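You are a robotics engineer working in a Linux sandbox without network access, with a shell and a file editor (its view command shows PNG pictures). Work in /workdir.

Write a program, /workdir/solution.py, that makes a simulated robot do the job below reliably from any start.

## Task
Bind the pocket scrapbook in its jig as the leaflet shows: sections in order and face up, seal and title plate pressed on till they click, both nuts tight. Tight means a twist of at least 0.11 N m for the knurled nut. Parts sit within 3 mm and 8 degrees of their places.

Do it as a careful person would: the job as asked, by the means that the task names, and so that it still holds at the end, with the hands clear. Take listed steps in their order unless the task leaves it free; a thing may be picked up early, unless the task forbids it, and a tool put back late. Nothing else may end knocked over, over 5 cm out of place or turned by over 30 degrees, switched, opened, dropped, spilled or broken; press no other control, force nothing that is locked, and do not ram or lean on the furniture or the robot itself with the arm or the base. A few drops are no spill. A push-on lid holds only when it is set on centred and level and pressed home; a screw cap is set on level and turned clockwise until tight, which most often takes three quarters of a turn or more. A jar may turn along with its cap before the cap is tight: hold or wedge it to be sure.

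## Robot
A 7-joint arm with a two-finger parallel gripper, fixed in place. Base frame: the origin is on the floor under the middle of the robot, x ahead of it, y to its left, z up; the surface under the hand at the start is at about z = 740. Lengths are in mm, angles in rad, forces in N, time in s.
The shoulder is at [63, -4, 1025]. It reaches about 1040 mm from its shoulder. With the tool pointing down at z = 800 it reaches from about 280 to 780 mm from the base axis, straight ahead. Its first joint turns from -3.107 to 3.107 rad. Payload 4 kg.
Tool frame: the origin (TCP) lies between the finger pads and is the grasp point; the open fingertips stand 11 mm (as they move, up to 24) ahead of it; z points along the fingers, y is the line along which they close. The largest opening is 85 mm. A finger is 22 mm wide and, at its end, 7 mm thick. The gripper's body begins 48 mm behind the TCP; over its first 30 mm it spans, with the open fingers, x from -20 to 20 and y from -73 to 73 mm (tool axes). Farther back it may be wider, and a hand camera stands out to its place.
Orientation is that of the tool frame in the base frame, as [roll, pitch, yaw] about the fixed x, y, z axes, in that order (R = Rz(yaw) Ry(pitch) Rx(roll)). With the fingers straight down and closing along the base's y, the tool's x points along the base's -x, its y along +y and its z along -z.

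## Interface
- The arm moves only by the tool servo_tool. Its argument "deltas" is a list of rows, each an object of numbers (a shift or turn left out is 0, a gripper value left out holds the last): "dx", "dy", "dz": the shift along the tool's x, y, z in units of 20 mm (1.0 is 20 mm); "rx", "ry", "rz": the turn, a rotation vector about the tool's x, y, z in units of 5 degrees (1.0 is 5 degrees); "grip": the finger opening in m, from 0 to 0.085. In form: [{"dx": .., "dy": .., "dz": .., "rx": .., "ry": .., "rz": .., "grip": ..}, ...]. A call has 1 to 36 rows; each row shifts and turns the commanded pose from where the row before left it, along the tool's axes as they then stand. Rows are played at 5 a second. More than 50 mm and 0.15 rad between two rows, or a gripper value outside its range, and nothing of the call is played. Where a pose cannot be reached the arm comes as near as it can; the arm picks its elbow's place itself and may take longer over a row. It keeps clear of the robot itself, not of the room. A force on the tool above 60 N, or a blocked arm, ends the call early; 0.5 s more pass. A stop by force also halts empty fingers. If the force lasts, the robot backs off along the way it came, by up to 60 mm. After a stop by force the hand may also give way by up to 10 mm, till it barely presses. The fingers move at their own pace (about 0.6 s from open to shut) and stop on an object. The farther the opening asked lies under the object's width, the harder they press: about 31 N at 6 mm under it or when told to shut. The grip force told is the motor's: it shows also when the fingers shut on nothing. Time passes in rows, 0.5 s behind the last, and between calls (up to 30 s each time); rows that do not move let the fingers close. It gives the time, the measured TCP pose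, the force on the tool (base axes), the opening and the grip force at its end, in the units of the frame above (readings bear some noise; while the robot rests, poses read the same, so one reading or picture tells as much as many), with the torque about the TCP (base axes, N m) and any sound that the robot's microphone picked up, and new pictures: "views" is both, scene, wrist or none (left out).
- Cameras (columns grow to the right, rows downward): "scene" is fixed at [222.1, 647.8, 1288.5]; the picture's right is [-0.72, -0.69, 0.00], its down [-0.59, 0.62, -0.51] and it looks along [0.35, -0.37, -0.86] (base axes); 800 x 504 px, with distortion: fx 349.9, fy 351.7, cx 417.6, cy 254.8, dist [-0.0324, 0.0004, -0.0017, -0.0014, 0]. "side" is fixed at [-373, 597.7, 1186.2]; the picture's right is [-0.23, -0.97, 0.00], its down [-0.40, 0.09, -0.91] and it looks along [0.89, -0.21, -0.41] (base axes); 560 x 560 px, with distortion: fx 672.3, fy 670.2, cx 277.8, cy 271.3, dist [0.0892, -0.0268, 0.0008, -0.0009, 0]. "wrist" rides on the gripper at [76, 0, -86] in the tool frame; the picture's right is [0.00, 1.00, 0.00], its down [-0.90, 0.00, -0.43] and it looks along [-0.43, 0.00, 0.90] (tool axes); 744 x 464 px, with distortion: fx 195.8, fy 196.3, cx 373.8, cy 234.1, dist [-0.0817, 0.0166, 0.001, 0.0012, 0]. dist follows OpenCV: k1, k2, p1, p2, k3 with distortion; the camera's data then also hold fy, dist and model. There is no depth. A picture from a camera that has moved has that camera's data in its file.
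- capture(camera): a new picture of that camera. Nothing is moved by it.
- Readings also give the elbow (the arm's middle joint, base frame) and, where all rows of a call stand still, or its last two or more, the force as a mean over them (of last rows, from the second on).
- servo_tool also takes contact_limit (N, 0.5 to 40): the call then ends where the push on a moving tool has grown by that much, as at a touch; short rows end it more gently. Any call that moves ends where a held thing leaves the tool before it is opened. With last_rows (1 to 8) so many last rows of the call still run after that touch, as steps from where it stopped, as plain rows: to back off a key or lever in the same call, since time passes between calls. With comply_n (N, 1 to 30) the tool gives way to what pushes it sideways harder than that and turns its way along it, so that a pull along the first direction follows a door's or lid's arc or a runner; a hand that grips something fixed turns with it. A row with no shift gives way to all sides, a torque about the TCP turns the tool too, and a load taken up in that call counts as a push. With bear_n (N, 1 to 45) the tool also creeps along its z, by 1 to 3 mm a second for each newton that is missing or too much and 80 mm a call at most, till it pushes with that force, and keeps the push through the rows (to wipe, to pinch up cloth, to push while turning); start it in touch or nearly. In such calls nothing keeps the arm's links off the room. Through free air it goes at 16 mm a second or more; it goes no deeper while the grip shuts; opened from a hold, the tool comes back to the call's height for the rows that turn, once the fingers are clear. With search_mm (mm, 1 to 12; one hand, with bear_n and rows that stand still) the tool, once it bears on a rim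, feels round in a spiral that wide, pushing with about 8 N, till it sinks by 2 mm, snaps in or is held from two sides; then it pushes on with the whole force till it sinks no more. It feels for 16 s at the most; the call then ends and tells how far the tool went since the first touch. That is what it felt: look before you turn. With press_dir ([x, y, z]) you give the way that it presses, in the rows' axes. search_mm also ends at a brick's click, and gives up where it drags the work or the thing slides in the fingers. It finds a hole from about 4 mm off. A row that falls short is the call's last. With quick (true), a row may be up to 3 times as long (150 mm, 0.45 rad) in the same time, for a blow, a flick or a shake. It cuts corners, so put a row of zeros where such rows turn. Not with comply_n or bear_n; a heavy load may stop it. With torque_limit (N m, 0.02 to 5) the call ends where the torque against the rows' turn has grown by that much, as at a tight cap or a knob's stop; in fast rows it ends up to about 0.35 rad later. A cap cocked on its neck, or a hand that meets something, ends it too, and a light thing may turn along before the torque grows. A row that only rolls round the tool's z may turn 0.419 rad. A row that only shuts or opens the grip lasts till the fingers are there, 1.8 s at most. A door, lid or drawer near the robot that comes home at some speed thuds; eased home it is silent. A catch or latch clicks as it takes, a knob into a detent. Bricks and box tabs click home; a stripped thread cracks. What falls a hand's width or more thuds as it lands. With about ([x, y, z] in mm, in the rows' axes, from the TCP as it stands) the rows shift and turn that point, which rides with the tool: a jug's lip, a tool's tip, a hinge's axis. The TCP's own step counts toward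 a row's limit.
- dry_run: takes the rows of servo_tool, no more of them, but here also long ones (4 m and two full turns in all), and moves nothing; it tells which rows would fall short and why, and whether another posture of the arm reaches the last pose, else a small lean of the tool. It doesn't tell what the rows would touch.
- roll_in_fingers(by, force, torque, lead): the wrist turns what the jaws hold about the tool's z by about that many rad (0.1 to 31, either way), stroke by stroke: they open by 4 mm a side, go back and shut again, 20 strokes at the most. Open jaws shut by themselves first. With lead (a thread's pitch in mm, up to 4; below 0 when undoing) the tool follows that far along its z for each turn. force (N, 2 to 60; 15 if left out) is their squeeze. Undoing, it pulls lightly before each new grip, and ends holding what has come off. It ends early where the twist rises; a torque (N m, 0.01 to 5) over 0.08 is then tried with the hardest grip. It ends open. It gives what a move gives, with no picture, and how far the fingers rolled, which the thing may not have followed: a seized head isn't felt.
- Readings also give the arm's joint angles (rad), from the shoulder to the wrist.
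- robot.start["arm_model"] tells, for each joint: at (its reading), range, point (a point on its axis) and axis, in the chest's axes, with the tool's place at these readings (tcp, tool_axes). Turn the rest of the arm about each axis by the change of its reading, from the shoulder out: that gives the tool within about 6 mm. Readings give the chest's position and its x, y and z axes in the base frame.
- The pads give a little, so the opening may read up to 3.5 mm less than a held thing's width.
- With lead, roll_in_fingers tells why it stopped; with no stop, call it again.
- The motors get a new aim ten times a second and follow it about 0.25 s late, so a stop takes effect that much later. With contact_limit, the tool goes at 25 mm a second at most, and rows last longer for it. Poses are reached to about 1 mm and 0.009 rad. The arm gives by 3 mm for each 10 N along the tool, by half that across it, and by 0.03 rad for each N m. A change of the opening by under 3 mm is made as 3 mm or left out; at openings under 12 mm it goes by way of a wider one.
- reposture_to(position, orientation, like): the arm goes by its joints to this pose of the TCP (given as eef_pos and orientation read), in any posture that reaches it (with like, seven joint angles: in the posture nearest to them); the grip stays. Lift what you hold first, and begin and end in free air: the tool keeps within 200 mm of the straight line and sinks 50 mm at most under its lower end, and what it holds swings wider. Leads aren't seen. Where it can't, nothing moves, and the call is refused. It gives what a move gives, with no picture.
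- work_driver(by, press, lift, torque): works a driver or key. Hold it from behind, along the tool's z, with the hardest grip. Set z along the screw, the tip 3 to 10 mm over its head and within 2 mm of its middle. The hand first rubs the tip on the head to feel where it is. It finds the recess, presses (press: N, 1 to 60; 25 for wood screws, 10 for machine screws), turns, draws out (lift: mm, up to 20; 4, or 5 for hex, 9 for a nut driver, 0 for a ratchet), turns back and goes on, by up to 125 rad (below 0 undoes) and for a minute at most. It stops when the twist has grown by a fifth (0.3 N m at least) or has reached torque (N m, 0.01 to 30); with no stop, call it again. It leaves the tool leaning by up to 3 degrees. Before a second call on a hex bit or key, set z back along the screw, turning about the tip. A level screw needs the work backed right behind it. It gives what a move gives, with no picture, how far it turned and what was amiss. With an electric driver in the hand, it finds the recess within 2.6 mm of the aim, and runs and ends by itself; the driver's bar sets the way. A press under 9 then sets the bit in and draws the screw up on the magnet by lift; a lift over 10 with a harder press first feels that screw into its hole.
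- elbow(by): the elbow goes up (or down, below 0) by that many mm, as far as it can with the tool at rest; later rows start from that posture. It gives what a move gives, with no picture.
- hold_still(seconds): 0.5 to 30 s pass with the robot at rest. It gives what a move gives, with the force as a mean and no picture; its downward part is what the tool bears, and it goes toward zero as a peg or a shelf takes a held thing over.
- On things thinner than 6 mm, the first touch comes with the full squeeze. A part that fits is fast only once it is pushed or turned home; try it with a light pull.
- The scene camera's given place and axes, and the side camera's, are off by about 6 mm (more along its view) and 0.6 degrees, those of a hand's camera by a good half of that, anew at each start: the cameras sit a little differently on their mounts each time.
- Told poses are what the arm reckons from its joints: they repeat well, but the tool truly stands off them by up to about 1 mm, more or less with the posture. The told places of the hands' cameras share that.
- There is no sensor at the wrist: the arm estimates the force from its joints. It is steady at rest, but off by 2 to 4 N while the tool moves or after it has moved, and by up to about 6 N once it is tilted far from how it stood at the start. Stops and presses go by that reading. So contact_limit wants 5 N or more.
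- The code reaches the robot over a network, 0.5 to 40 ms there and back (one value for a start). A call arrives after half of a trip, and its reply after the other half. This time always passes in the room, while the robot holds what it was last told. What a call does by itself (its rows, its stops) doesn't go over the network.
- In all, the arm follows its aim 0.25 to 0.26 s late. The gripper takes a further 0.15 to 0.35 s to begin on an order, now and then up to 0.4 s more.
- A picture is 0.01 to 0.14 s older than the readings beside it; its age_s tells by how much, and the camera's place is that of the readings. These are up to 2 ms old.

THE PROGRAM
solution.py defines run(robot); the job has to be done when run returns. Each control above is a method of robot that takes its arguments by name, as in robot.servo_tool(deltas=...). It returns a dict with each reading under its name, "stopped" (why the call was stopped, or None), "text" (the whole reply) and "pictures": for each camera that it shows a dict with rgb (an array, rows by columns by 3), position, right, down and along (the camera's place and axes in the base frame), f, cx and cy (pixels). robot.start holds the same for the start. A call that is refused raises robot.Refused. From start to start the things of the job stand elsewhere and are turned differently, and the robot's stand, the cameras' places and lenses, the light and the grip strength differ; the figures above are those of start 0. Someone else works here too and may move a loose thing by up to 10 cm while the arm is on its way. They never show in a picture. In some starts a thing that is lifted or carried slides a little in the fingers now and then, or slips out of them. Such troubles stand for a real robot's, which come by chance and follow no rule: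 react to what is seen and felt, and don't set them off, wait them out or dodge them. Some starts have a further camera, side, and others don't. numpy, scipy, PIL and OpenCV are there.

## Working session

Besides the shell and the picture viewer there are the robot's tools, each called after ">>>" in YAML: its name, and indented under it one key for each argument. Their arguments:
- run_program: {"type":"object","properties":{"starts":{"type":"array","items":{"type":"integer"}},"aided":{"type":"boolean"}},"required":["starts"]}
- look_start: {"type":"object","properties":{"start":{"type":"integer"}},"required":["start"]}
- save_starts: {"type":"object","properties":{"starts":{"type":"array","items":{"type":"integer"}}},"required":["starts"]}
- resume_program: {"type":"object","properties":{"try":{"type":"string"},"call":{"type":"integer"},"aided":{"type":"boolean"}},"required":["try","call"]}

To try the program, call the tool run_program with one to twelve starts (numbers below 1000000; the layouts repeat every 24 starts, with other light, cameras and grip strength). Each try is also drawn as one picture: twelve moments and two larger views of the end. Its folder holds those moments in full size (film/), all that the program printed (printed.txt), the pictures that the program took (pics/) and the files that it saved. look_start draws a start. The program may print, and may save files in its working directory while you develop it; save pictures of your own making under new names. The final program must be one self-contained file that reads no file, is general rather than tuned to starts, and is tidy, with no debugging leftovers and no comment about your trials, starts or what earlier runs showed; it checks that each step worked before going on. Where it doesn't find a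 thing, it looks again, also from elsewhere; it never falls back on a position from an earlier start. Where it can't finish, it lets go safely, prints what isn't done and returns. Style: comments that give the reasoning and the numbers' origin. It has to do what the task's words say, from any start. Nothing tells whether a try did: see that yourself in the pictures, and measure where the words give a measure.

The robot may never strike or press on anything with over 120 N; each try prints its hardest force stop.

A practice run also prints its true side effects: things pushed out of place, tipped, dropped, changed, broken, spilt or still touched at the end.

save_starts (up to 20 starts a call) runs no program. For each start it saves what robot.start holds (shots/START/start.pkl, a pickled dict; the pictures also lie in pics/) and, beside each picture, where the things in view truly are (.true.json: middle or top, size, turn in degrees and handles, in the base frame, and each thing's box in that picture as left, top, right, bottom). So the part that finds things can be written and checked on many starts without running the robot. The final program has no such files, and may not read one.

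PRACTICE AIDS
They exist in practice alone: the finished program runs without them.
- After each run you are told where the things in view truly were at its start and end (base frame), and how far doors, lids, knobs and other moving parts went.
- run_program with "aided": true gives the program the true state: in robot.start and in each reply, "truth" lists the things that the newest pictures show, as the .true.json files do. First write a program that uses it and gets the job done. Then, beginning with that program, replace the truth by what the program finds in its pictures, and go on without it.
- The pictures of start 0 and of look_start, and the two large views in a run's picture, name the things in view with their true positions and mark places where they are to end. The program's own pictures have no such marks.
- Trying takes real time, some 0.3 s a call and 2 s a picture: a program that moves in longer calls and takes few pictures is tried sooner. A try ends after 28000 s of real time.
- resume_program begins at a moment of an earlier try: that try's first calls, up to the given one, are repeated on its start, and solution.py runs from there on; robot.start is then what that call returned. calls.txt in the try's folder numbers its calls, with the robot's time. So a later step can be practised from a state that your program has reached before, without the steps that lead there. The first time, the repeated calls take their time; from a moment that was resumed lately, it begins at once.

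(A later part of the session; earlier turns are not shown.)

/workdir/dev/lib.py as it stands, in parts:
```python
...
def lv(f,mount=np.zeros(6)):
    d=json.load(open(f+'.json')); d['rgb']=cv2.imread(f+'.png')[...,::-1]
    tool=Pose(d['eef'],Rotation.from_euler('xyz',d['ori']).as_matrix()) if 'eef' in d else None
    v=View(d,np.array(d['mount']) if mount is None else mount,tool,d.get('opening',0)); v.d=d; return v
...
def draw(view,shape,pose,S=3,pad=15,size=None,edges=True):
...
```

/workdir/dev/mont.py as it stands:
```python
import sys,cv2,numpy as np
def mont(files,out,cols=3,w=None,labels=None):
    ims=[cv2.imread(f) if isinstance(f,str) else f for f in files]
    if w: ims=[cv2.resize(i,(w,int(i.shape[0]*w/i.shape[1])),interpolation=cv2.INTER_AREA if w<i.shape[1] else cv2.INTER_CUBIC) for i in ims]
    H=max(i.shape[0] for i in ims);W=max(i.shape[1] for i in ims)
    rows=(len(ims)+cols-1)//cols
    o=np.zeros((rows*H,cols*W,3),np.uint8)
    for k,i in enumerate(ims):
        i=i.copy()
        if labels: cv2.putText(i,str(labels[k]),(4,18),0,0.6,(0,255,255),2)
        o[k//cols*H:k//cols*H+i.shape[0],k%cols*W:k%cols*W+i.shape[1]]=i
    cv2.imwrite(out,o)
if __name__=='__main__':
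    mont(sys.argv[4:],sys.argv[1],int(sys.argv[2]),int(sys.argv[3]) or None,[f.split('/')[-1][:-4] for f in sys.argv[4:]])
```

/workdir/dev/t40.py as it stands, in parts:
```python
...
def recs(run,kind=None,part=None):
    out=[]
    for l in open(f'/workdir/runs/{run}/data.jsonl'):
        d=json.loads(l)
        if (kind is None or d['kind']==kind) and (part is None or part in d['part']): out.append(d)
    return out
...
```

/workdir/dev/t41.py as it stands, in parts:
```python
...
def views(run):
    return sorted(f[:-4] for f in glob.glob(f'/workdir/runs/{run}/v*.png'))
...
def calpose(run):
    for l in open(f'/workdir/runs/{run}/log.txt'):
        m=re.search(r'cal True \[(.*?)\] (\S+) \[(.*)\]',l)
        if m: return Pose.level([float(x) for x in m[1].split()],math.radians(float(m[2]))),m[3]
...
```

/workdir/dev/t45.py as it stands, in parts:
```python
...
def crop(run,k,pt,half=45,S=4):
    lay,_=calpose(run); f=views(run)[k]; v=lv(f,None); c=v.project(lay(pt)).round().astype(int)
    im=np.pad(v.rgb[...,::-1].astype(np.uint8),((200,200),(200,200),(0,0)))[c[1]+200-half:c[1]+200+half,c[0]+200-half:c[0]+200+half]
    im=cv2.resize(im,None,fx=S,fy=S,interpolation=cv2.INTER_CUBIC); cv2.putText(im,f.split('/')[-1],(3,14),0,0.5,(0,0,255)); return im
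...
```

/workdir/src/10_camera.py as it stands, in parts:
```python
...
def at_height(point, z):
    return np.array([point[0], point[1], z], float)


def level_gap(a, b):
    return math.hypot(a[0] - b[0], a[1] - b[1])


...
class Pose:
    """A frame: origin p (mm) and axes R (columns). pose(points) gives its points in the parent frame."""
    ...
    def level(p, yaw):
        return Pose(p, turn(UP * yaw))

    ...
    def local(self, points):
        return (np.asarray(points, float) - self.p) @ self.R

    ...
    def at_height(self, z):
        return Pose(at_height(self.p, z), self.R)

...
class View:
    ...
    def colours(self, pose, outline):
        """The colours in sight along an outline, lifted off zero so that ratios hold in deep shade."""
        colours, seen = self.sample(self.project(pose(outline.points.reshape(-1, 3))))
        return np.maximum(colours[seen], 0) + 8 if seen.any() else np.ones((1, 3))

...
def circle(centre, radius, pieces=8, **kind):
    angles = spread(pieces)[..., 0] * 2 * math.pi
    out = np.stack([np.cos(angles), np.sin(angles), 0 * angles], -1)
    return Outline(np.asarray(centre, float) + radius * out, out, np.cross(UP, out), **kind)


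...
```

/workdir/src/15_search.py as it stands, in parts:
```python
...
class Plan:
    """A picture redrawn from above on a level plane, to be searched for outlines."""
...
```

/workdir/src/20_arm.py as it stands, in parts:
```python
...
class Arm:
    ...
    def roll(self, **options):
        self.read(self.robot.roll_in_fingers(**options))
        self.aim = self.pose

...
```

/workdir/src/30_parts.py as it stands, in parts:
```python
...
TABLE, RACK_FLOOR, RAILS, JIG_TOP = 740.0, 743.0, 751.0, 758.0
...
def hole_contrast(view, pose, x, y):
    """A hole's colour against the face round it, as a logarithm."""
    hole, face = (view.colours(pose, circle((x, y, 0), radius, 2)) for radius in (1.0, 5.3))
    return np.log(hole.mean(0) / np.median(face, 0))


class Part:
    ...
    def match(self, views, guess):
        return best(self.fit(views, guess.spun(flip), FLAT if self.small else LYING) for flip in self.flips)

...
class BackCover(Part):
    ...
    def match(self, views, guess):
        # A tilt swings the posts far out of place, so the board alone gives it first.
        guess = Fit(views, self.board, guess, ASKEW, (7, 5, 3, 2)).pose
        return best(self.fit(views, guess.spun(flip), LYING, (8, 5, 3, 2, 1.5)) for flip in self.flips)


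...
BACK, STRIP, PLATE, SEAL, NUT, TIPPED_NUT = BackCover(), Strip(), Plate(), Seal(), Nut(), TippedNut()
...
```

View /workdir/runs/024_start97/v001_find_jig.png

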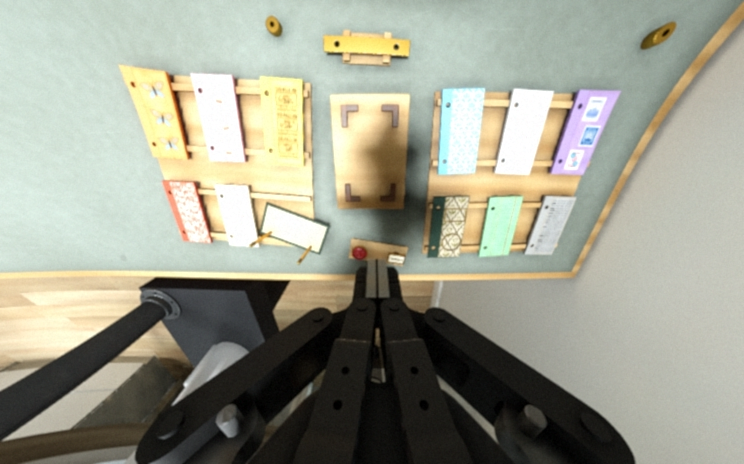

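```bash
cd /workdir && cat dev/t41.py | head -60; cat dev/t40.py | head -40; ls runs/024_start97/v0[01]*.png
```

```text
from t40 import *
import re
def views(run):
    return sorted(f[:-4] for f in glob.glob(f'/workdir/runs/{run}/v*.png'))
def steps(run):
    out=[]
    for l in open(f'/workdir/runs/{run}/log.txt'):
        m=re.match(r'\[(\d+) c(\d+) v(\d+)\] == (\w+) (.*?) ?cpu',l)
        if m: out.append((int(m[3]),m[4],m[5]))
    return out
def calpose(run):
    for l in open(f'/workdir/runs/{run}/log.txt'):
        m=re.search(r'cal True \[(.*?)\] (\S+) \[(.*)\]',l)
        if m: return Pose.level([float(x) for x in m[1].split()],math.radians(float(m[2]))),m[3]
if __name__=='__main__':
  for s in map(int,sys.argv[1:]):
    run=f'023_start{s}'; lay,mt=calpose(run); print(run,lay.p,mt); t=tr(s%24); j=[v for k,v in t.items() if 'jig' in k][0]
    print('true jig',lay.local(tpose(j).p),j['yaw']-math.degrees(lay.yaw))
    st=steps(run); vs=views(run); names={b.name:b for b in BOARDS}
    book=Book(lay); book.layers=[BACK]; g=lay
    for (v0,kind,name),(v1,_,_) in zip(st,st[1:]):
        if name not in names: continue
        seg=vs[v0:v1]; gate=[f for f in seg if 'approach' in f]; vb=[f for f in seg if 'view_book' in f][-2:]
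        def ff(fs,blank=False):
            V=[lv(f,None) for f in fs]
            f=book.fit(V,g); q=lay.inverse()@f.pose
            return f'{q.p[0]:5.1f},{q.p[1]:5.1f},{q.p[2]:5.1f} {math.degrees(q.yaw):5.1f} s{f.support:.2f}',f.pose
        a=ff(gate[-1:])[0]; book.layers.append(names[name]); b,p=ff(vb)
        print(f'{name[:6]:6s} gate {a} | top {ff(vb[:1])[0]} | side {ff(vb[1:])[0]} | both {b}')
        g=Pose.level(at_height(p.p,JIG_TOP),p.yaw)
from lib import *
def recs(run,kind=None,part=None):
    out=[]
    for l in open(f'/workdir/runs/{run}/data.jsonl'):
        d=json.loads(l)
        if (kind is None or d['kind']==kind) and (part is None or part in d['part']): out.append(d)
    return out
if __name__=='__main__':
    ims=[]
    for run,names in (('023_start4',('v174','v176','v201','v203')),('023_start0',('v181','v186'))):
        for d in recs(run,'held','nut'):
            if d['view'][:4] in names:
                v=lv(f'/workdir/runs/{run}/'+d['view'],None); p=Pose(d['p'],d['R'])
                c=v.project(p.p).round().astype(int)
                im=v.rgb[c[1]-40:c[1]+25,c[0]-25:c[0]+25,::-1].astype(np.uint8)
                im=cv2.resize(im,None,fx=8,fy=8,interpolation=cv2.INTER_CUBIC)
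                for q in v.project(p(NUT.shape(p.local(v.camera.p)).points.reshape(-1,3)[::3])):
                    cv2.circle(im,tuple((((q-[c[0]-25,c[1]-40]+.5)*8-.5)).round().astype(int)),1,(0,0,255),-1)
                ims.append(im)
    cv2.imwrite('/workdir/view/a.png',np.vstack([np.hstack(ims[:3]),np.hstack(ims[3:6])]))
runs/024_start97/v000_find_jig.png
runs/024_start97/v001_find_jig.png
runs/024_start97/v002_calibrate.png
runs/024_start97/v003_calibrate.png
runs/024_start97/v004_calibrate.png
runs/024_start97/v005_calibrate.png
runs/024_start97/v006_calibrate.png
runs/024_start97/v007_calibrate.png
runs/024_start97/v008_find.png
runs/024_start97/v009_close_in.png
runs/024_start97/v010_close_in.png
runs/024_start97/v011_check_hold.png
runs/024_start97/v012_look_past_load.png
runs/024_start97/v013_check_hold.png
runs/024_start97/v014_look_past_load.png
runs/024_start97/v015_check_hold.png
runs/024_start97/v016_view_book.png
runs/024_start97/v017_view_book.png
runs/024_start97/v018_survey_boards.png
runs/024_start97/v019_survey_boards.png
```

```bash
cd /workdir/dev && cat lib.py | head -50; cat > t60.py <<'E'
from t41 import *
ims=[]
for run in ('024_start97','024_start105','024_start99'):
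    lay,_=calpose(run); vs=views(run); table=np.array(recs(run)[0]['table'])
    row=[]
    for f in [vs[1]]+[v for v in vs if 'survey' in v][:2]:
        view=lv(f,None)
        plan = Plan(view, at_height(view.camera.p, TABLE), 300, 2.0)
        hue = np.log(cv2.GaussianBlur(np.maximum(plan.rgb, 0), (0, 0), 1.5) + 8) - np.log(table + 8)
        im=np.clip(plan.rgb,0,255).astype(np.uint8)[...,::-1].copy()
        im[~plan.seen]=0; im[plan.seen&(np.ptp(hue,axis=-1)>=0.2)]//=2; im[plan.seen&(plan.steepness>=0.05)]=(0,0,255)
        row.append(im[::-1])
    ims.append(np.hstack(row))
cv2.imwrite('/workdir/view/a.png',np.vstack(ims))
E
python t60.py
```

```text
import glob,json,sys,os,time
sys.path.insert(0,'/workdir/dev')
from mont import mont
for _f in sorted(glob.glob('/workdir/src/*.py')): exec(compile(open(_f).read(),_f,'exec'),globals())
np.set_printoptions(precision=2,suppress=True,linewidth=170)
def lv(f,mount=np.zeros(6)):
    d=json.load(open(f+'.json')); d['rgb']=cv2.imread(f+'.png')[...,::-1]
    tool=Pose(d['eef'],Rotation.from_euler('xyz',d['ori']).as_matrix()) if 'eef' in d else None
    v=View(d,np.array(d['mount']) if mount is None else mount,tool,d.get('opening',0)); v.d=d; return v
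def sv(s,k,mount=np.zeros(6)): return lv(f'/workdir/sv/{s}/v{k:02d}',mount)
def tr(s): return {k.replace(' section',''):v for k,v in json.load(open(f'/workdir/sv/{s}/truth.json')).items()}
def tpose(t,z=None): return Pose.level(t['centre'][:2]+[t['foot_top_z'][1] if z is None else z],math.radians(t['yaw']))
def draw(view,shape,pose,S=3,pad=15,size=None,edges=True):
    o=shape(pose.local(view.camera.p)); uv=view.project(pose(o.points)); f=uv.reshape(-1,2)
    H,W=view.rgb.shape[:2]
    lo=np.clip(f.min(0)-pad,0,[W-20,H-20]).astype(int); hi=np.clip(f.max(0)+pad,lo+20,[W,H]).astype(int)
    if size: S=min(size[0]/(hi-lo)[0],size[1]/(hi-lo)[1])
    im=cv2.resize(view.rgb[lo[1]:hi[1],lo[0]:hi[0],::-1].clip(0,255).astype(np.uint8),None,fx=S,fy=S,interpolation=cv2.INTER_CUBIC)
    if not edges: return im
    e=Edges(view,o,pose,1.5); err=np.full(len(uv),9.); err[e.found]=e.errors(pose)
    for p,er,vis in zip(uv,err,e.visible):
        for q in p[1::3]: cv2.circle(im,tuple((((q-lo+.5)*S-.5)*16).round().astype(int)),14,(255,128,0) if not vis else (0,255,0) if abs(er)<.7 else (0,0,255),-1,cv2.LINE_AA,4)
    return im
```

View /workdir/view/a.png

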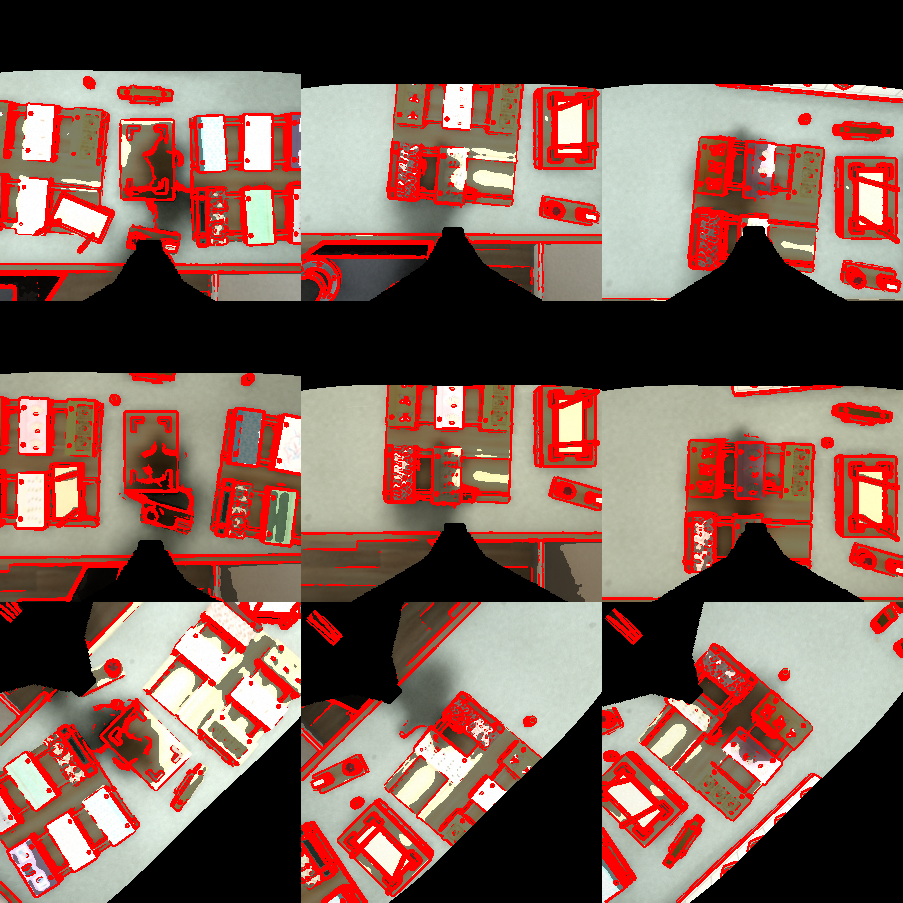

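```bash
cd /workdir/dev && cat mont.py; grep -A28 "== set_nut" ../runs/024_start96/log.txt | cut -c1-220 | head -34; cat > t61.py <<'E'
from t41 import *
def pick(run,n): return [f for f in views(run) if f'/v{n:03d}' in f][0]
def pics(run,ns,cols=3,scale=0.6,crop=None):
    ims=[]
    for n in ns:
        r,n=(run,n) if isinstance(n,int) else n
        im=cv2.imread(pick(r,n)+'.png')
        if crop: im=im[crop[1]:crop[3],crop[0]:crop[2]]
        im=cv2.resize(im,None,fx=scale,fy=scale,interpolation=cv2.INTER_CUBIC); cv2.putText(im,str(n),(5,18),0,0.6,(0,0,255),2); ims.append(im)
    while len(ims)%cols: ims.append(0*ims[0])
    cv2.imwrite('/workdir/view/a.png',np.vstack([np.hstack(ims[k:k+cols]) for k in range(0,len(ims),cols)]))
if __name__=='__main__':
    pics(sys.argv[1],[int(a) for a in sys.argv[2].split(',')],int(sys.argv[3]) if len(sys.argv)>3 else 3,float(sys.argv[4]) if len(sys.argv)>4 else .6,[int(a) for a in sys.argv[5].split(',')] if len(sys.argv)>5 else None)
E
python - <<'E'
from t61 import *
pics('024_start96',[149,153,155,('024_start99',142),('024_start99',141),('024_start101',144)],3,1.3,(222,20,522,300))
E
```

```text
import sys,cv2,numpy as np
def mont(files,out,cols=3,w=None,labels=None):
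    ims=[cv2.imread(f) if isinstance(f,str) else f for f in files]
    if w: ims=[cv2.resize(i,(w,int(i.shape[0]*w/i.shape[1])),interpolation=cv2.INTER_AREA if w<i.shape[1] else cv2.INTER_CUBIC) for i in ims]
    H=max(i.shape[0] for i in ims);W=max(i.shape[1] for i in ims)
    rows=(len(ims)+cols-1)//cols
    o=np.zeros((rows*H,cols*W,3),np.uint8)
    for k,i in enumerate(ims):
        i=i.copy()
        if labels: cv2.putText(i,str(labels[k]),(4,18),0,0.6,(0,255,255),2)
        o[k//cols*H:k//cols*H+i.shape[0],k%cols*W:k%cols*W+i.shape[1]]=i
    cv2.imwrite(out,o)
if __name__=='__main__':
    mont(sys.argv[4:],sys.argv[1],int(sys.argv[2]),int(sys.argv[3]) or None,[f.split('/')[-1][:-4] for f in sys.argv[4:]])
[605 c445 v148] == set_nut cpu 57
[607 c447 v149]   note nut [('(-148.5,124.0,750.5 y0.0 t0.0)', 0.65), ('(75.1,122.0,750.5 y0.0 t0.0)', 0.62)]
[610 c449 v150]   note nut []
[610 c449 v150]   FORGET nut (-148.5,124.0,750.5 y0.0 t0.0)
[613 c451 v151]   note nut [('(75.0,121.8,750.5 y0.0 t0.0)', 0.81)]
[615 c453 v152]   locate q 0.86 (75.5,122.7,753.5 y0.0 t0.0) from (75.0,121.8,750.5 y0.0 t0.0)
[616 c454 v152]  grasp nut (75.5,122.7,753.5 y0.0 t0.0) side 60 lean [-0.  6.] roll 7 doubt 3.8 w 0.1
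[621 c457 v152]   feel reach_down True above goal 3.1 side [-0.26  0.33] F [-0.7, -0.6, 2.8]
[622 c458 v152]   reach_down True (75.5,122.7,750.0 y0.0 t0.0)
[623 c459 v152]   grip 6 16.1 [1.5, -0.2, 2.3]
[623 c460 v153]   hold MOVED [-0.21 -0.36 -0.05] [-0.03 -0.02  0.01] seen [-0.95 -2.1   0.23] sup 0.91 0.92 op 16.1
[629 c463 v153]   feel put_down True above goal 4.6 side [-0.13  0.36] F [-2.7, 0.9, 2.0]
[632 c465 v153]  SET ASIDE at (104.1,5.0,753.5 y5.3 t0.0)
[634 c467 v154]   note nut []
[634 c467 v154]   FORGET nut (104.1,5.0,753.5 y5.3 t0.0)
[636 c469 v155]   note nut [('(-148.5,124.5,750.5 y0.0 t0.0)', 0.73)]
[639 c471 v156]   note nut []
[639 c471 v156]   FORGET nut (-148.5,124.5,750.5 y0.0 t0.0)
[642 c473 v157]   note nut [('(-148.4,125.1,750.5 y0.0 t0.0)', 0.57)]
[644 c475 v158]   note nut []
[644 c475 v158]   FORGET nut (-148.4,125.1,750.5 y0.0 t0.0)
[647 c477 v159]   note nut []
[649 c479 v160]   note nut [('(105.5,2.2,750.5 y0.0 t0.0)', 0.92), ('(-148.5,123.9,750.5 y0.0 t0.0)', 0.65), ('(-112.4,211.7,761.5 y0.0 t0.0)', 0.5)]
[653 c481 v161]   note nut []
[653 c481 v161]   FORGET nut (105.5,2.2,750.5 y0.0 t0.0)
[656 c483 v162]   note nut []
[656 c483 v162]   FORGET nut (-148.5,123.9,750.5 y0.0 t0.0)
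[660 c485 v163]   note nut [('(-144.7,124.3,761.5 y0.0 t0.0)', 0.56)]
[660 c485 v163]   FORGET nut (-112.4,211.7,761.5 y0.0 t0.0)
```

View /workdir/view/a.png

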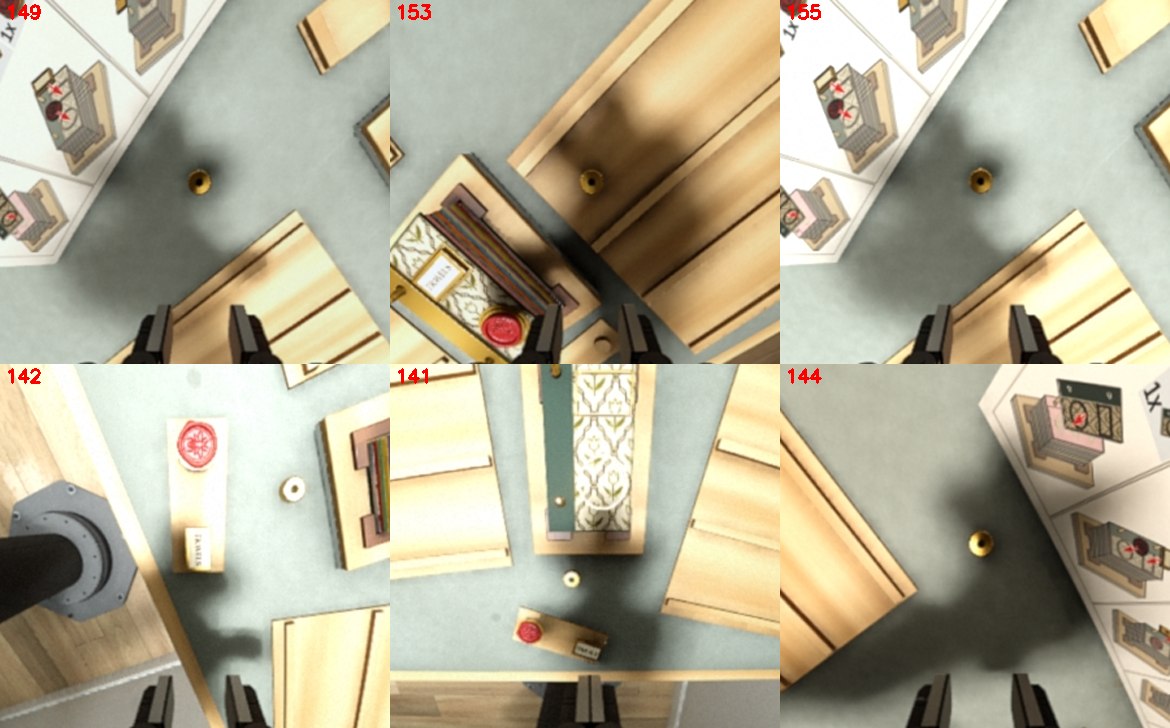

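```bash
cd /workdir/dev && cat > t62.py <<'E'
from t61 import *
import re
ims=[]
for run in sorted(os.path.basename(d) for d in glob.glob('/workdir/runs/024_start*')):
    if 'start102' in run: continue
    lay,_=calpose(run); n=0
    for l in open(f'/workdir/runs/{run}/log.txt'):
        m=re.match(r'\[\d+ c\d+ v(\d+)\] +FORGET (nut|title plate|seal) \((\S+),(\S+),(\S+) y(\S+)',l)
        if not m: continue
        n+=1
        if n>7 or (n>2 and 'start99' in run): break
        part={'nut':NUT,'title plate':PLATE,'seal':SEAL}[m[2]]
        pose=Pose.level(at_height(lay((float(m[3]),float(m[4]),0)),float(m[5])),lay.yaw+math.radians(float(m[6])))
        v=lv(pick(run,int(m[1])-1),None); f=part.match([v],pose)
        s=''
        if part is NUT:
            face, beyond = (np.log(v.colours(f.pose, circle((0, 0, 0), radius, 4))) for radius in (5.3, 10.5))
            s=f'rough {np.abs(face - np.roll(face, 1, 0)).mean():.2f} apart {np.percentile(np.abs(beyond - np.median(face, 0)).max(-1), 30):.2f} hole {hole_contrast(v, f.pose, 0, 0).mean():.2f}'
        print(len(ims),run,m[1],m[2],lay.local(f.pose.p).round(1),f'd {level_gap(f.pose.p,pose.p):.1f} sup {f.support:.2f} q {f.quality:.2f}',s)
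        ims.append(draw(v,part.shape,f.pose,pad=8,size=(150,150),edges=False))
mont(ims,'/workdir/view/a.png',8,labels=list(range(len(ims))))
E
python t62.py
```

```text
0 024_start101 145 nut [-155.2  193.2   -7.5] d 1.0 sup 0.86 q 0.00 rough 0.19 apart 0.84 hole -1.81
1 024_start101 149 nut [147.4  29.8  -4.5] d 2.3 sup 0.71 q 0.04 rough 0.14 apart 0.42 hole -1.28
2 024_start101 152 nut [147.3  30.   -7.5] d 2.8 sup 0.87 q 0.05 rough 0.14 apart 0.59 hole -2.10
3 024_start101 153 nut [-155.1  192.9   -7.6] d 0.8 sup 0.71 q 0.32 rough 0.11 apart 0.65 hole -1.98
4 024_start101 155 nut [-155.5  193.3   -7.5] d 0.4 sup 0.80 q 0.00 rough 0.19 apart 0.92 hole -1.78
5 024_start101 157 nut [-155.5  193.2   -7.5] d 0.3 sup 0.82 q 0.00 rough 0.15 apart 0.71 hole -2.14
6 024_start101 160 nut [147.4  29.8  -7.5] d 2.3 sup 0.88 q 0.26 rough 0.12 apart 0.44 hole -2.35
7 024_start105 172 nut [-5.5  6.2 51.5] d 0.0 sup 0.76 q 0.76 rough 0.02 apart 1.01 hole -1.20
8 024_start105 174 nut [ 6.5  4.1 51.5] d 2.7 sup 0.65 q 0.50 rough 0.09 apart 0.87 hole -1.30
9 024_start105 175 nut [-19.5 -34.   51.5] d 0.7 sup 0.44 q 0.00 rough 0.15 apart 0.79 hole -0.60
10 024_start105 176 nut [ 7.1  3.9 51.4] d 0.3 sup 0.66 q 0.66 rough 0.04 apart 0.58 hole -1.12
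11 024_start105 178 nut [14.   5.6 51.5] d 1.5 sup 0.77 q 0.01 rough 0.14 apart 0.77 hole -1.28
12 024_start105 179 nut [-20.4 -33.9  51.5] d 0.8 sup 0.48 q 0.00 rough 0.18 apart 0.83 hole -0.43
13 024_start105 180 nut [14.6  5.6 51.4] d 2.8 sup 0.76 q 0.10 rough 0.13 apart 0.58 hole -1.03
14 024_start96 133 seal [ -43.7 -120.     0. ] d 1.6 sup 0.76 q 0.76 
15 024_start96 150 nut [-148.6  125.2   -7.5] d 1.2 sup 0.78 q 0.00 rough 0.16 apart 1.65 hole -1.47
16 024_start96 154 nut [104.    4.5  -4.5] d 0.5 sup 0.91 q 0.24 rough 0.12 apart 0.33 hole -1.54
17 024_start96 156 nut [-148.5  124.2   -7.5] d 0.3 sup 0.80 q 0.18 rough 0.12 apart 1.33 hole -1.33
18 024_start96 158 nut [-148.1  125.    -7.5] d 0.3 sup 0.80 q 0.00 rough 0.18 apart 1.41 hole -1.47
19 024_start96 161 nut [103.8   3.9  -7.5] d 2.4 sup 0.77 q 0.21 rough 0.12 apart 0.35 hole -1.51
20 024_start96 162 nut [-148.1  124.1   -7.5] d 0.5 sup 0.77 q 0.30 rough 0.11 apart 1.35 hole -1.30
21 024_start99 143 title plate [  -2.4 -176.1   -2. ] d 2.2 sup 0.35 q 0.00 
22 024_start99 146 title plate [  -2.8 -175.9   -2. ] d 2.1 sup 0.35 q 0.00 
```

View /workdir/view/a.png

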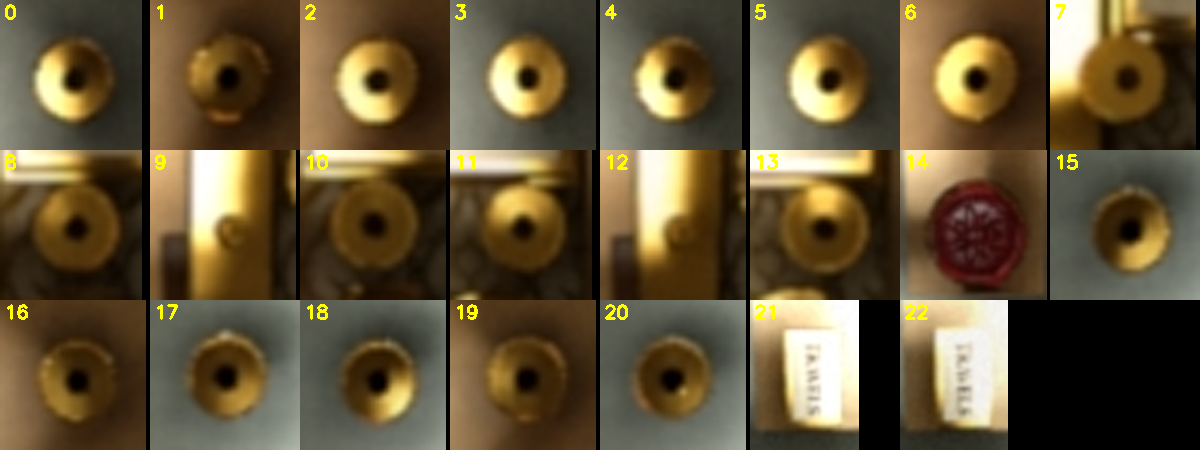

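```bash
cd /workdir/runs && sed -n '/== set_nut/,$p' 024_start105/log.txt | grep -v "note nut\|FORGET" | cut -c1-210 | head -75; grep -l nuts.json ../dev/*.py
```

```text
[641 c462 v155] == set_nut cpu 58
[647 c468 v158]   locate q 0.81 (192.9,141.0,755.1 y-0.1 t0.0) from (192.5,140.2,750.5 y-0.1 t0.0)
[648 c469 v158]  grasp nut (192.9,141.0,755.1 y-0.1 t0.0) side 60 lean [ 0. 15.] roll -3 doubt 3.7 w 0.1
[654 c473 v158]   reach_down True (192.9,141.0,755.1 y-0.1 t0.0)
[656 c474 v158]   grip 6 14.8 [-2.9, 3.6, 0.5]
[656 c475 v159] SETBACK the nut sits askew in the fingers
[656 c475 v159]  recover NoneType (191.3,137.6,769.8 y59.9 t14.9) 14.8
[662 c478 v159]   feel put_down True above goal 9.6 side [0.01 0.06] F [-2.2, 3.6, 1.5]
[665 c480 v159]  SET ASIDE at (183.2,25.5,753.5 y-7.3 t0.0)
[670 c486 v162]   locate q 0.67 (182.6,25.0,753.5 y-0.1 t0.0) from (182.7,24.9,753.4 y-0.1 t0.0)
[671 c487 v162]  grasp nut (182.6,25.0,753.5 y-0.1 t0.0) side 60 lean [0. 0.] roll 0 doubt 3.7 w 0.1
[674 c489 v162]   feel reach_down True above goal 6.0 side [-0.11 -0.11] F [-0.5, 0.9, 0.3]
[675 c490 v162]   reach_down True (182.6,25.0,754.0 y-0.1 t0.0)
[676 c491 v162]   grip 6 14.8 [-0.4, 2.2, 1.0]
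[676 c492 v163]   hold [0.08 0.14 0.4 ] [-0.23  0.17 -0.15] seen [-0.41  0.21  0.38] sup 0.8 0.77 op 14.8
[691 c496 v164]   book (-0.8,0.4,757.8 y0.4 t0.0)
[693 c498 v165]   hold [0.08 0.14 0.4 ] [-0.23  0.17 -0.15] seen [-0.41  0.21  0.38] sup 0.48 0.58 op 14.8
[698 c502 v165]   offer (0, 0, 0) (-20.1,35.2,850.5 y75.3 t0.3) goal (-20.1,35.1,836.4 y75.5 t0.3)
[699 c503 v165] STOP stopped in row 3: the held thing left the tool; the commanded pose is now the measured one (-19.2,36.0,846.2 y75.2 t0.4) [-2.4, 1.7, 1.0] 6.0
[699 c503 v165] SETBACK stopped in row 3: the held thing left the tool; the commanded pose is now the measured one
[699 c503 v165]  recover NoneType (-19.2,36.0,846.2 y75.2 t0.4) 6.0
[704 c508 v167]   locate q 0.8 (-69.9,101.8,750.5 y-0.1 t0.0) from (-69.8,101.8,750.5 y-0.1 t0.0)
[705 c509 v167]  grasp nut (-69.9,101.8,750.5 y-0.1 t0.0) side 75 lean [0. 0.] roll -7 doubt 3.6 w 0.1
[709 c511 v167]   feel reach_down True above goal 5.2 side [-0.25  0.29] F [-2.7, 0.8, 2.3]
[710 c512 v167]   reach_down True (-69.9,101.8,750.2 y-0.1 t0.0)
[711 c513 v167]   grip 6 15.5 [-2.7, 1.4, 1.0]
[711 c514 v168]   hold [-0.04 -0.14  0.8 ] [-0.02 -0.09  0.05] seen [-0.81 -1.26  0.98] sup 0.81 0.76 op 15.5
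[724 c518 v169]   book (-0.3,0.1,757.9 y-0.0 t0.0)
[726 c520 v170]   hold [-0.04 -0.14  0.8 ] [-0.02 -0.09  0.05] seen [-0.81 -1.26  0.98] sup 0.75 0.76 op 15.5
[727 c521 v170]   offer (0, 0, 0) (-19.4,35.4,849.1 y74.9 t0.2) goal (-19.3,35.3,836.0 y74.9 t0.1)
[728 c522 v170]   feel set_nut True above goal 8.1 side [0.37 0.29] F [-2.2, 1.7, 1.2]
[741 c523 v170] STOP stopped in row 4: it sank and bears again, or is held from two sides; the commanded pose is now the measured o (-18.6,35.9,840.1 y76.2 t0.2) [0.3, 2.8, 1.2] 14.8
[741 c523 v170]   bear 8 (-18.6,35.9,840.1 y76.2 t0.2) [0.3, 2.8, 1.2] False ['time_s: 740.9', 'eef_pos: [205.7, 605.7, 840.1]', 'orientation: [3.138, -0.002, 1.331]']
[742 c524 v170] == tighten cpu 62
[789 c526 v170]   roll (-17.9,35.4,840.5 y43.2 t0.6) [-0.37, -0.06, -0.02] ['fingers rolled: 10.001', 'strokes: 5']
[837 c529 v170]   roll (-17.9,35.5,840.6 y10.1 t0.3) [-0.66, -0.28, -0.07] ['fingers rolled: 10.001', 'strokes: 5']
[886 c533 v170]   roll (-18.9,36.1,841.5 y-23.3 t0.1) [-0.36, 0.07, -0.19] ['fingers rolled: 10.001', 'strokes: 5']
[931 c535 v170] STOP the twist at the wrist rose to the torque asked for (-18.1,35.7,840.2 y-101.1 t0.3) [-1.5, 1.0, 0.0] 22.8
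[931 c535 v170]   roll (-18.1,35.7,840.2 y-101.1 t0.3) [-0.13, 0.1, 0.04] ['fingers rolled: 7.522', 'strokes: 4', 'stopped: the twist at the wrist rose to the torque asked for']
[934 c537 v170]   feel touch True above goal 5.2 side [-0.07  0.12] F [-3.0, 2.2, 0.7]
[934 c537 v170]  TOUCH 1.2
[935 c538 v170] == set_nut cpu 62
[945 c542 v172]  DRAG nut (-5.5,6.2,809.5 y-0.1 t0.0)
[949 c544 v172]   feel drag True above goal 25.3 side [-0.08 -0.66] F [-2.4, 2.0, 0.7]
[953 c545 v172]   wiped [60.  0.  0.] (54.8,5.7,830.8 y74.5 t0.2) [-2.5, 2.1, 0.3]
[964 c554 v176]  DRAG nut (6.8,4.0,809.4 y-0.1 t0.0)
[969 c556 v176]   feel drag True above goal 22.3 side [-0.13 -0.48] F [-1.1, 0.7, 1.3]
[971 c557 v176]   wiped [30. -0.  0.] (36.7,5.1,845.5 y73.3 t0.3) [-3.1, 2.0, 6.1]
[992 c574 v184] SETBACK found no way to take the nut
[992 c574 v184]  STAND UP
[993 c576 v185]   note tipped nut [('(-18.3,-39.8,826.4 y-1.5 t0.0)', 0.72), ('(-20.7,45.6,826.4 y93.4 t0.0)', 0.62)]
[1000 c578 v186]   note tipped nut [('(-19.2,-44.4,826.5 y-90.7 t0.0)', 0.8)]
[1004 c580 v187]   note tipped nut []
[1006 c582 v188]   note tipped nut [('(-20.5,46.8,826.3 y87.7 t0.0)', 0.84), ('(13.5,6.6,826.4 y81.4 t0.0)', 0.82)]
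[1007 c584 v189]   locate q 0.76 (-20.5,46.9,825.2 y87.0 t0.0) from (-20.5,46.8,826.3 y87.7 t0.0)
[1008 c585 v189]  grasp tipped nut (-20.5,46.9,825.2 y87.0 t0.0) side 0 lean [0. 0.] roll 10 doubt 3.3 w 0.1
[1013 c587 v189]   feel reach_down True above goal 4.1 side [0.21 0.86] F [-3.4, 2.7, 0.7]
[1014 c588 v189]   reach_down True (-20.5,46.9,824.3 y87.0 t0.0)
[1015 c589 v189]   grip 6 14.8 [-1.0, 1.2, 2.5]
[1015 c590 v190]   hold MOVED [-1.15 -0.03  4.1 ] [ 0.49  0.31 -0.32] seen [-1.15 -0.03  4.1 ] sup 0.49 0.85 op 14.8
[1024 c592 v190] STOP stopped in row 32: the held thing left the tool; the commanded pose is now the measured one (-112.2,37.8,803.1 y88.4 t47.8) [-3.1, 2.1, 2.9] 6.0
[1024 c592 v190] SETBACK stopped in row 32: the held thing left the tool; the commanded pose is now the measured one
[1024 c592 v190]  recover NoneType (-112.2,37.8,803.1 y88.4 t47.8) 6.0
[1055 c613 v200]   locate q 0.73 (-174.8,-36.9,753.5 y-0.1 t0.0) from (-174.7,-36.9,750.4 y-0.1 t0.0)
[1056 c614 v200]  grasp nut (-174.8,-36.9,753.5 y-0.1 t0.0) side 90 lean [0. 0.] roll -1 doubt 1.9 w 0.1
[1060 c616 v200]   feel reach_down True above goal 5.9 side [ 0.21 -0.  ] F [-2.6, 1.3, 0.8]
[1061 c617 v200]   reach_down True (-174.8,-36.9,753.9 y-0.1 t0.0)
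[1062 c618 v200]   grip 6 16.0 [-1.2, 1.9, 0.1]
[1062 c619 v201]   hold [0.   0.06 0.5 ] [-0.17 -0.02 -0.01] seen [-0.53 -0.85  0.59] sup 0.92 0.87 op 16.0
[1067 c622 v202]   bookfit WEAK 1 (0.8,-0.4,758.1 y-0.4 t0.0) 0.2 0.9
[1067 c622 v202]  REFIND BOOK
[1070 c627 v204]   search (-38.0,-22.2,757.2 y43.6 t0.0) 0.41 1.0
[1079 c632 v206]   search (143.9,-86.9,757.8 y80.8 t0.0) 0.42 1.0
[1088 c637 v208]   search (-169.0,-79.0,757.7 y87.8 t0.0) 0.37 1.0
[1088 c637 v208] SETBACK the book is not in sight
../dev/t16.py
../dev/t17.py
../dev/t19.py
../dev/t22.py
../dev/t23.py
```

```bash
cd /workdir/dev && python - <<'E'
from t61 import *
pics('024_start100',[47,48,67,68,('024_start105',162),('024_start105',164)],3,1.1,(172,20,572,400))
E
sed -n '/== thread marbled/,/== thread bus/p' ../runs/024_start100/log.txt | cut -c1-190 | head -60
```

```text
[174 c114 v44] == thread marbled section cpu 29
[179 c118 v46]   locate q 0.67 (-307.5,-75.6,755.4 y-6.8 t0.0) from (-307.6,-75.1,754.7 y-6.3 t2.6)
[180 c119 v46]  grasp marbled section (-307.5,-75.6,755.4 y-6.8 t0.0) side 90 lean [-0. -0.] roll 5 doubt 6.6 w 2.7
[183 c122 v46]   grip 44 54.0 [-1.5, 0.0, -0.1]
[183 c123 v47]   hold [-0.9  -0.47 -0.36] [-0.2   0.56  0.35] sup 0.89 0.9 op 54.0
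[191 c125 v47] STOP stopped in row 26: the held thing left the tool; the commanded pose is now the measured one (71.3,-19.3,790.3 y89.7 t0.6) [-0.2, -0.2, -0.6] 43.6
[191 c125 v47] SETBACK stopped in row 26: the held thing left the tool; the commanded pose is now the measured one
[191 c125 v47]  recover NoneType (71.3,-19.3,790.3 y89.7 t0.6) 43.6
[196 c128 v48]   note marbled section [('(235.1,-69.2,756.1 y-0.8 t0.3)', 0.93), ('(84.5,-40.6,744.7 y-2.8 t1.9)', 0.83), ('(154.3,75.3,754.6 y-0.6 t0.3)', 0.95), ('(145.3,-63.4,756.1 y-2.3 
[203 c130 v49]   note marbled section [('(84.1,-41.0,743.4 y-3.2 t1.1)', 0.83), ('(37.7,-132.7,744.6 y81.2 t1.0)', 0.53), ('(148.3,-63.8,745.7 y-4.5 t1.5)', 0.77)]
[203 c130 v49]  DRAG marbled section (84.1,-41.0,743.4 y-3.2 t1.1)
[217 c132 v49]   feel drag True above goal 13.1 side [ 0.34 -0.69] F [-0.6, 1.4, 0.6]
[221 c133 v49]   wiped [-59.92   3.07   0.  ] (82.5,-98.2,768.7 y38.8 t0.6) [4.3, 0.0, 6.5]
[222 c134 v49]   FORGET marbled section (84.1,-41.0,743.4 y-3.2 t1.1)
[224 c136 v50]   note marbled section [('(234.7,-69.0,756.1 y-0.7 t0.0)', 0.95), ('(79.0,-75.5,743.7 y-3.1 t1.8)', 0.78), ('(145.4,-64.7,755.9 y-2.1 t0.7)', 0.77), ('(0.8,-1.4,768.1 y-0.0 t0
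[231 c138 v51]   note marbled section [('(79.0,-76.1,743.1 y-3.0 t1.6)', 0.78)]
[231 c138 v51]  DRAG marbled section (79.0,-76.1,743.1 y-3.0 t1.6)
[241 c140 v51]   feel drag True above goal 13.4 side [-0.27  0.24] F [-0.4, 1.2, 1.0]
[243 c141 v51]   wiped [-29.96   1.45   0.  ] (78.7,-104.3,768.9 y36.3 t0.3) [3.5, 0.3, 5.4]
[244 c142 v51]   FORGET marbled section (79.0,-76.1,743.1 y-3.0 t1.6)
[247 c144 v52]   note marbled section [('(234.9,-69.2,756.0 y-0.6 t0.1)', 0.95), ('(77.9,-94.1,743.3 y-3.3 t1.7)', 0.76), ('(145.7,-64.7,755.0 y-2.2 t1.7)', 0.77)]
[253 c146 v53]   note marbled section [('(77.6,-94.3,742.9 y-3.3 t1.7)', 0.77)]
[253 c146 v53]  DRAG marbled section (77.6,-94.3,742.9 y-3.3 t1.7)
[262 c148 v53]   feel drag True above goal 13.8 side [-0.63 -0.28] F [1.0, 0.1, -0.4]
[264 c149 v53]   wiped [-29.96   1.61   0.  ] (76.6,-121.0,768.7 y34.9 t0.3) [4.0, 0.5, 7.7]
[266 c150 v53]   FORGET marbled section (77.6,-94.3,742.9 y-3.3 t1.7)
[268 c152 v54]   note marbled section [('(234.7,-69.0,756.1 y-0.6 t0.1)', 0.95), ('(76.2,-113.1,743.0 y-3.4 t0.7)', 0.76), ('(145.2,-64.7,755.3 y-2.2 t1.5)', 0.77)]
[271 c154 v55]   note marbled section [('(76.8,-112.7,744.6 y-3.3 t0.7)', 0.81)]
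[273 c156 v56]   locate q 0.8 (76.6,-112.8,744.7 y-3.2 t0.0) from (76.8,-112.7,744.6 y-3.3 t0.7)
[274 c157 v56]  grasp marbled section (76.6,-112.8,744.7 y-3.2 t0.0) side 90 lean [-0.  0.] roll 55 doubt 8.1 w 2.28
[279 c161 v56]   grip 44 44.8 [-0.6, 1.0, 7.3]
[281 c162 v56]   grip 60 60.4 [1.1, -0.1, -1.3]
[288 c165 v57]   note marbled section [('(78.8,-113.5,743.9 y-3.2 t0.3)', 0.83)]
[290 c167 v58]   locate q 0.81 (78.8,-113.7,744.2 y-3.3 t0.0) from (78.8,-113.5,743.9 y-3.2 t0.3)
[292 c168 v58]  grasp marbled section (78.8,-113.7,744.2 y-3.3 t0.0) side -90 lean [-0.  6.] roll -125 doubt 7.8 w 3.98
[295 c171 v58]   grip 44 54.0 [0.3, -0.2, 1.1]
[295 c172 v59]   hold [-0.51  0.47  0.24] [0.45 0.18 0.17] sup 0.96 0.96 op 54.0
[300 c175 v60]   book (-0.3,0.0,758.3 y0.0 t0.1)
[304 c177 v61]   hold [-0.51  0.47  0.24] [0.45 0.18 0.17] sup 0.93 0.94 op 54.0
[308 c180 v61]   feel slide_on False above goal -0.3 side [0.05 0.13] F [0.6, -0.6, 0.6]
[308 c181 v62]   hold [-0.51  0.47  0.24] [0.45 0.18 0.17] sup 0.85 0.86 op 54.0
[310 c182 v62]   feel slide_on False above goal -0.4 side [-0.15  0.33] F [0.2, -0.1, -1.2]
[314 c187 v64]   on_book [ 0.36 -0.36 -0.98] [ 0.4  -0.99 -0.12] sup 0.75 q 0.66
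[314 c187 v64] == thread ledger section cpu 66
[322 c191 v66]   locate q 0.85 (234.8,-69.9,756.0 y-0.7 t0.0) from (234.8,-69.8,756.4 y-0.6 t0.6)
[324 c192 v66]  grasp ledger section (234.8,-69.9,756.0 y-0.7 t0.0) side 90 lean [ 0. -0.] roll 60 doubt 4.4 w 5.96
[327 c195 v66]   grip 44 54.0 [-0.9, 0.5, 1.0]
[327 c196 v67]   hold [-0.92  0.33 -0.14] [ 0.34 -0.18  0.12] sup 0.92 0.92 op 54.0
[331 c198 v67] STOP stopped in row 11: the held thing left the tool; the commanded pose is now the measured one (70.2,-19.9,791.0 y89.9 t0.3) [1.3, -0.4, -0.6] 44.0
[331 c198 v67] SETBACK stopped in row 11: the held thing left the tool; the commanded pose is now the measured one
[331 c198 v67]  recover NoneType (70.2,-19.9,791.0 y89.9 t0.3) 44.0
[337 c201 v68]   note ledger section [('(147.4,-65.2,752.6 y-2.5 t2.4)', 0.79), ('(155.5,75.8,751.6 y-0.8 t2.0)', 0.95), ('(109.6,-62.0,757.6 y176.6 t0.8)', 0.61), ('(68.6,-19.1,743.0 y0.1 t
[343 c203 v69]   note ledger section [('(155.4,75.9,752.1 y-1.0 t1.9)', 0.95), ('(68.5,-19.2,743.3 y0.1 t1.2)', 0.58), ('(147.9,-64.6,747.6 y-4.5 t2.3)', 0.79)]
[343 c203 v69]  DRAG ledger section (68.5,-19.2,743.3 y0.1 t1.2)
[348 c205 v70]   note ledger section [('(155.3,76.0,752.0 y-0.9 t1.9)', 0.95), ('(68.5,-19.1,743.6 y0.1 t1.3)', 0.58), ('(148.6,-64.5,746.5 y-4.7 t2.5)', 0.79)]
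[348 c205 v70]  DRAG ledger section (68.5,-19.1,743.6 y0.1 t1.3)
[352 c207 v71]   note ledger section [('(155.4,75.8,752.0 y-1.0 t2.0)', 0.95), ('(149.2,-64.8,744.8 y-3.8 t2.4)', 0.79), ('(112.9,-66.8,747.9 y177.4 t0.7)', 0.61), ('(68.6,-19.3,743.7 y0.1 t
[352 c207 v71]  DRAG ledger section (68.6,-19.3,743.7 y0.1 t0.9)
[354 c209 v72]   note ledger section [('(144.9,-63.4,757.6 y-2.1 t1.5)', 0.79), ('(154.3,75.5,754.5 y-0.4 t0.7)', 0.95), ('(4.8,3.1,780.5 y-0.3 t1.1)', 0.56), ('(109.8,-62.0,757.2 y176.9 t0.
[358 c211 v73]   note ledger section [('(153.8,75.4,756.7 y-0.5 t0.3)', 0.95), ('(-218.2,-87.5,757.1 y-6.8 t0.5)', 0.96), ('(-200.4,49.6,755.4 y-6.9 t0.5)', 0.95), ('(-113.7,37.7,755.4 y-8.9
```

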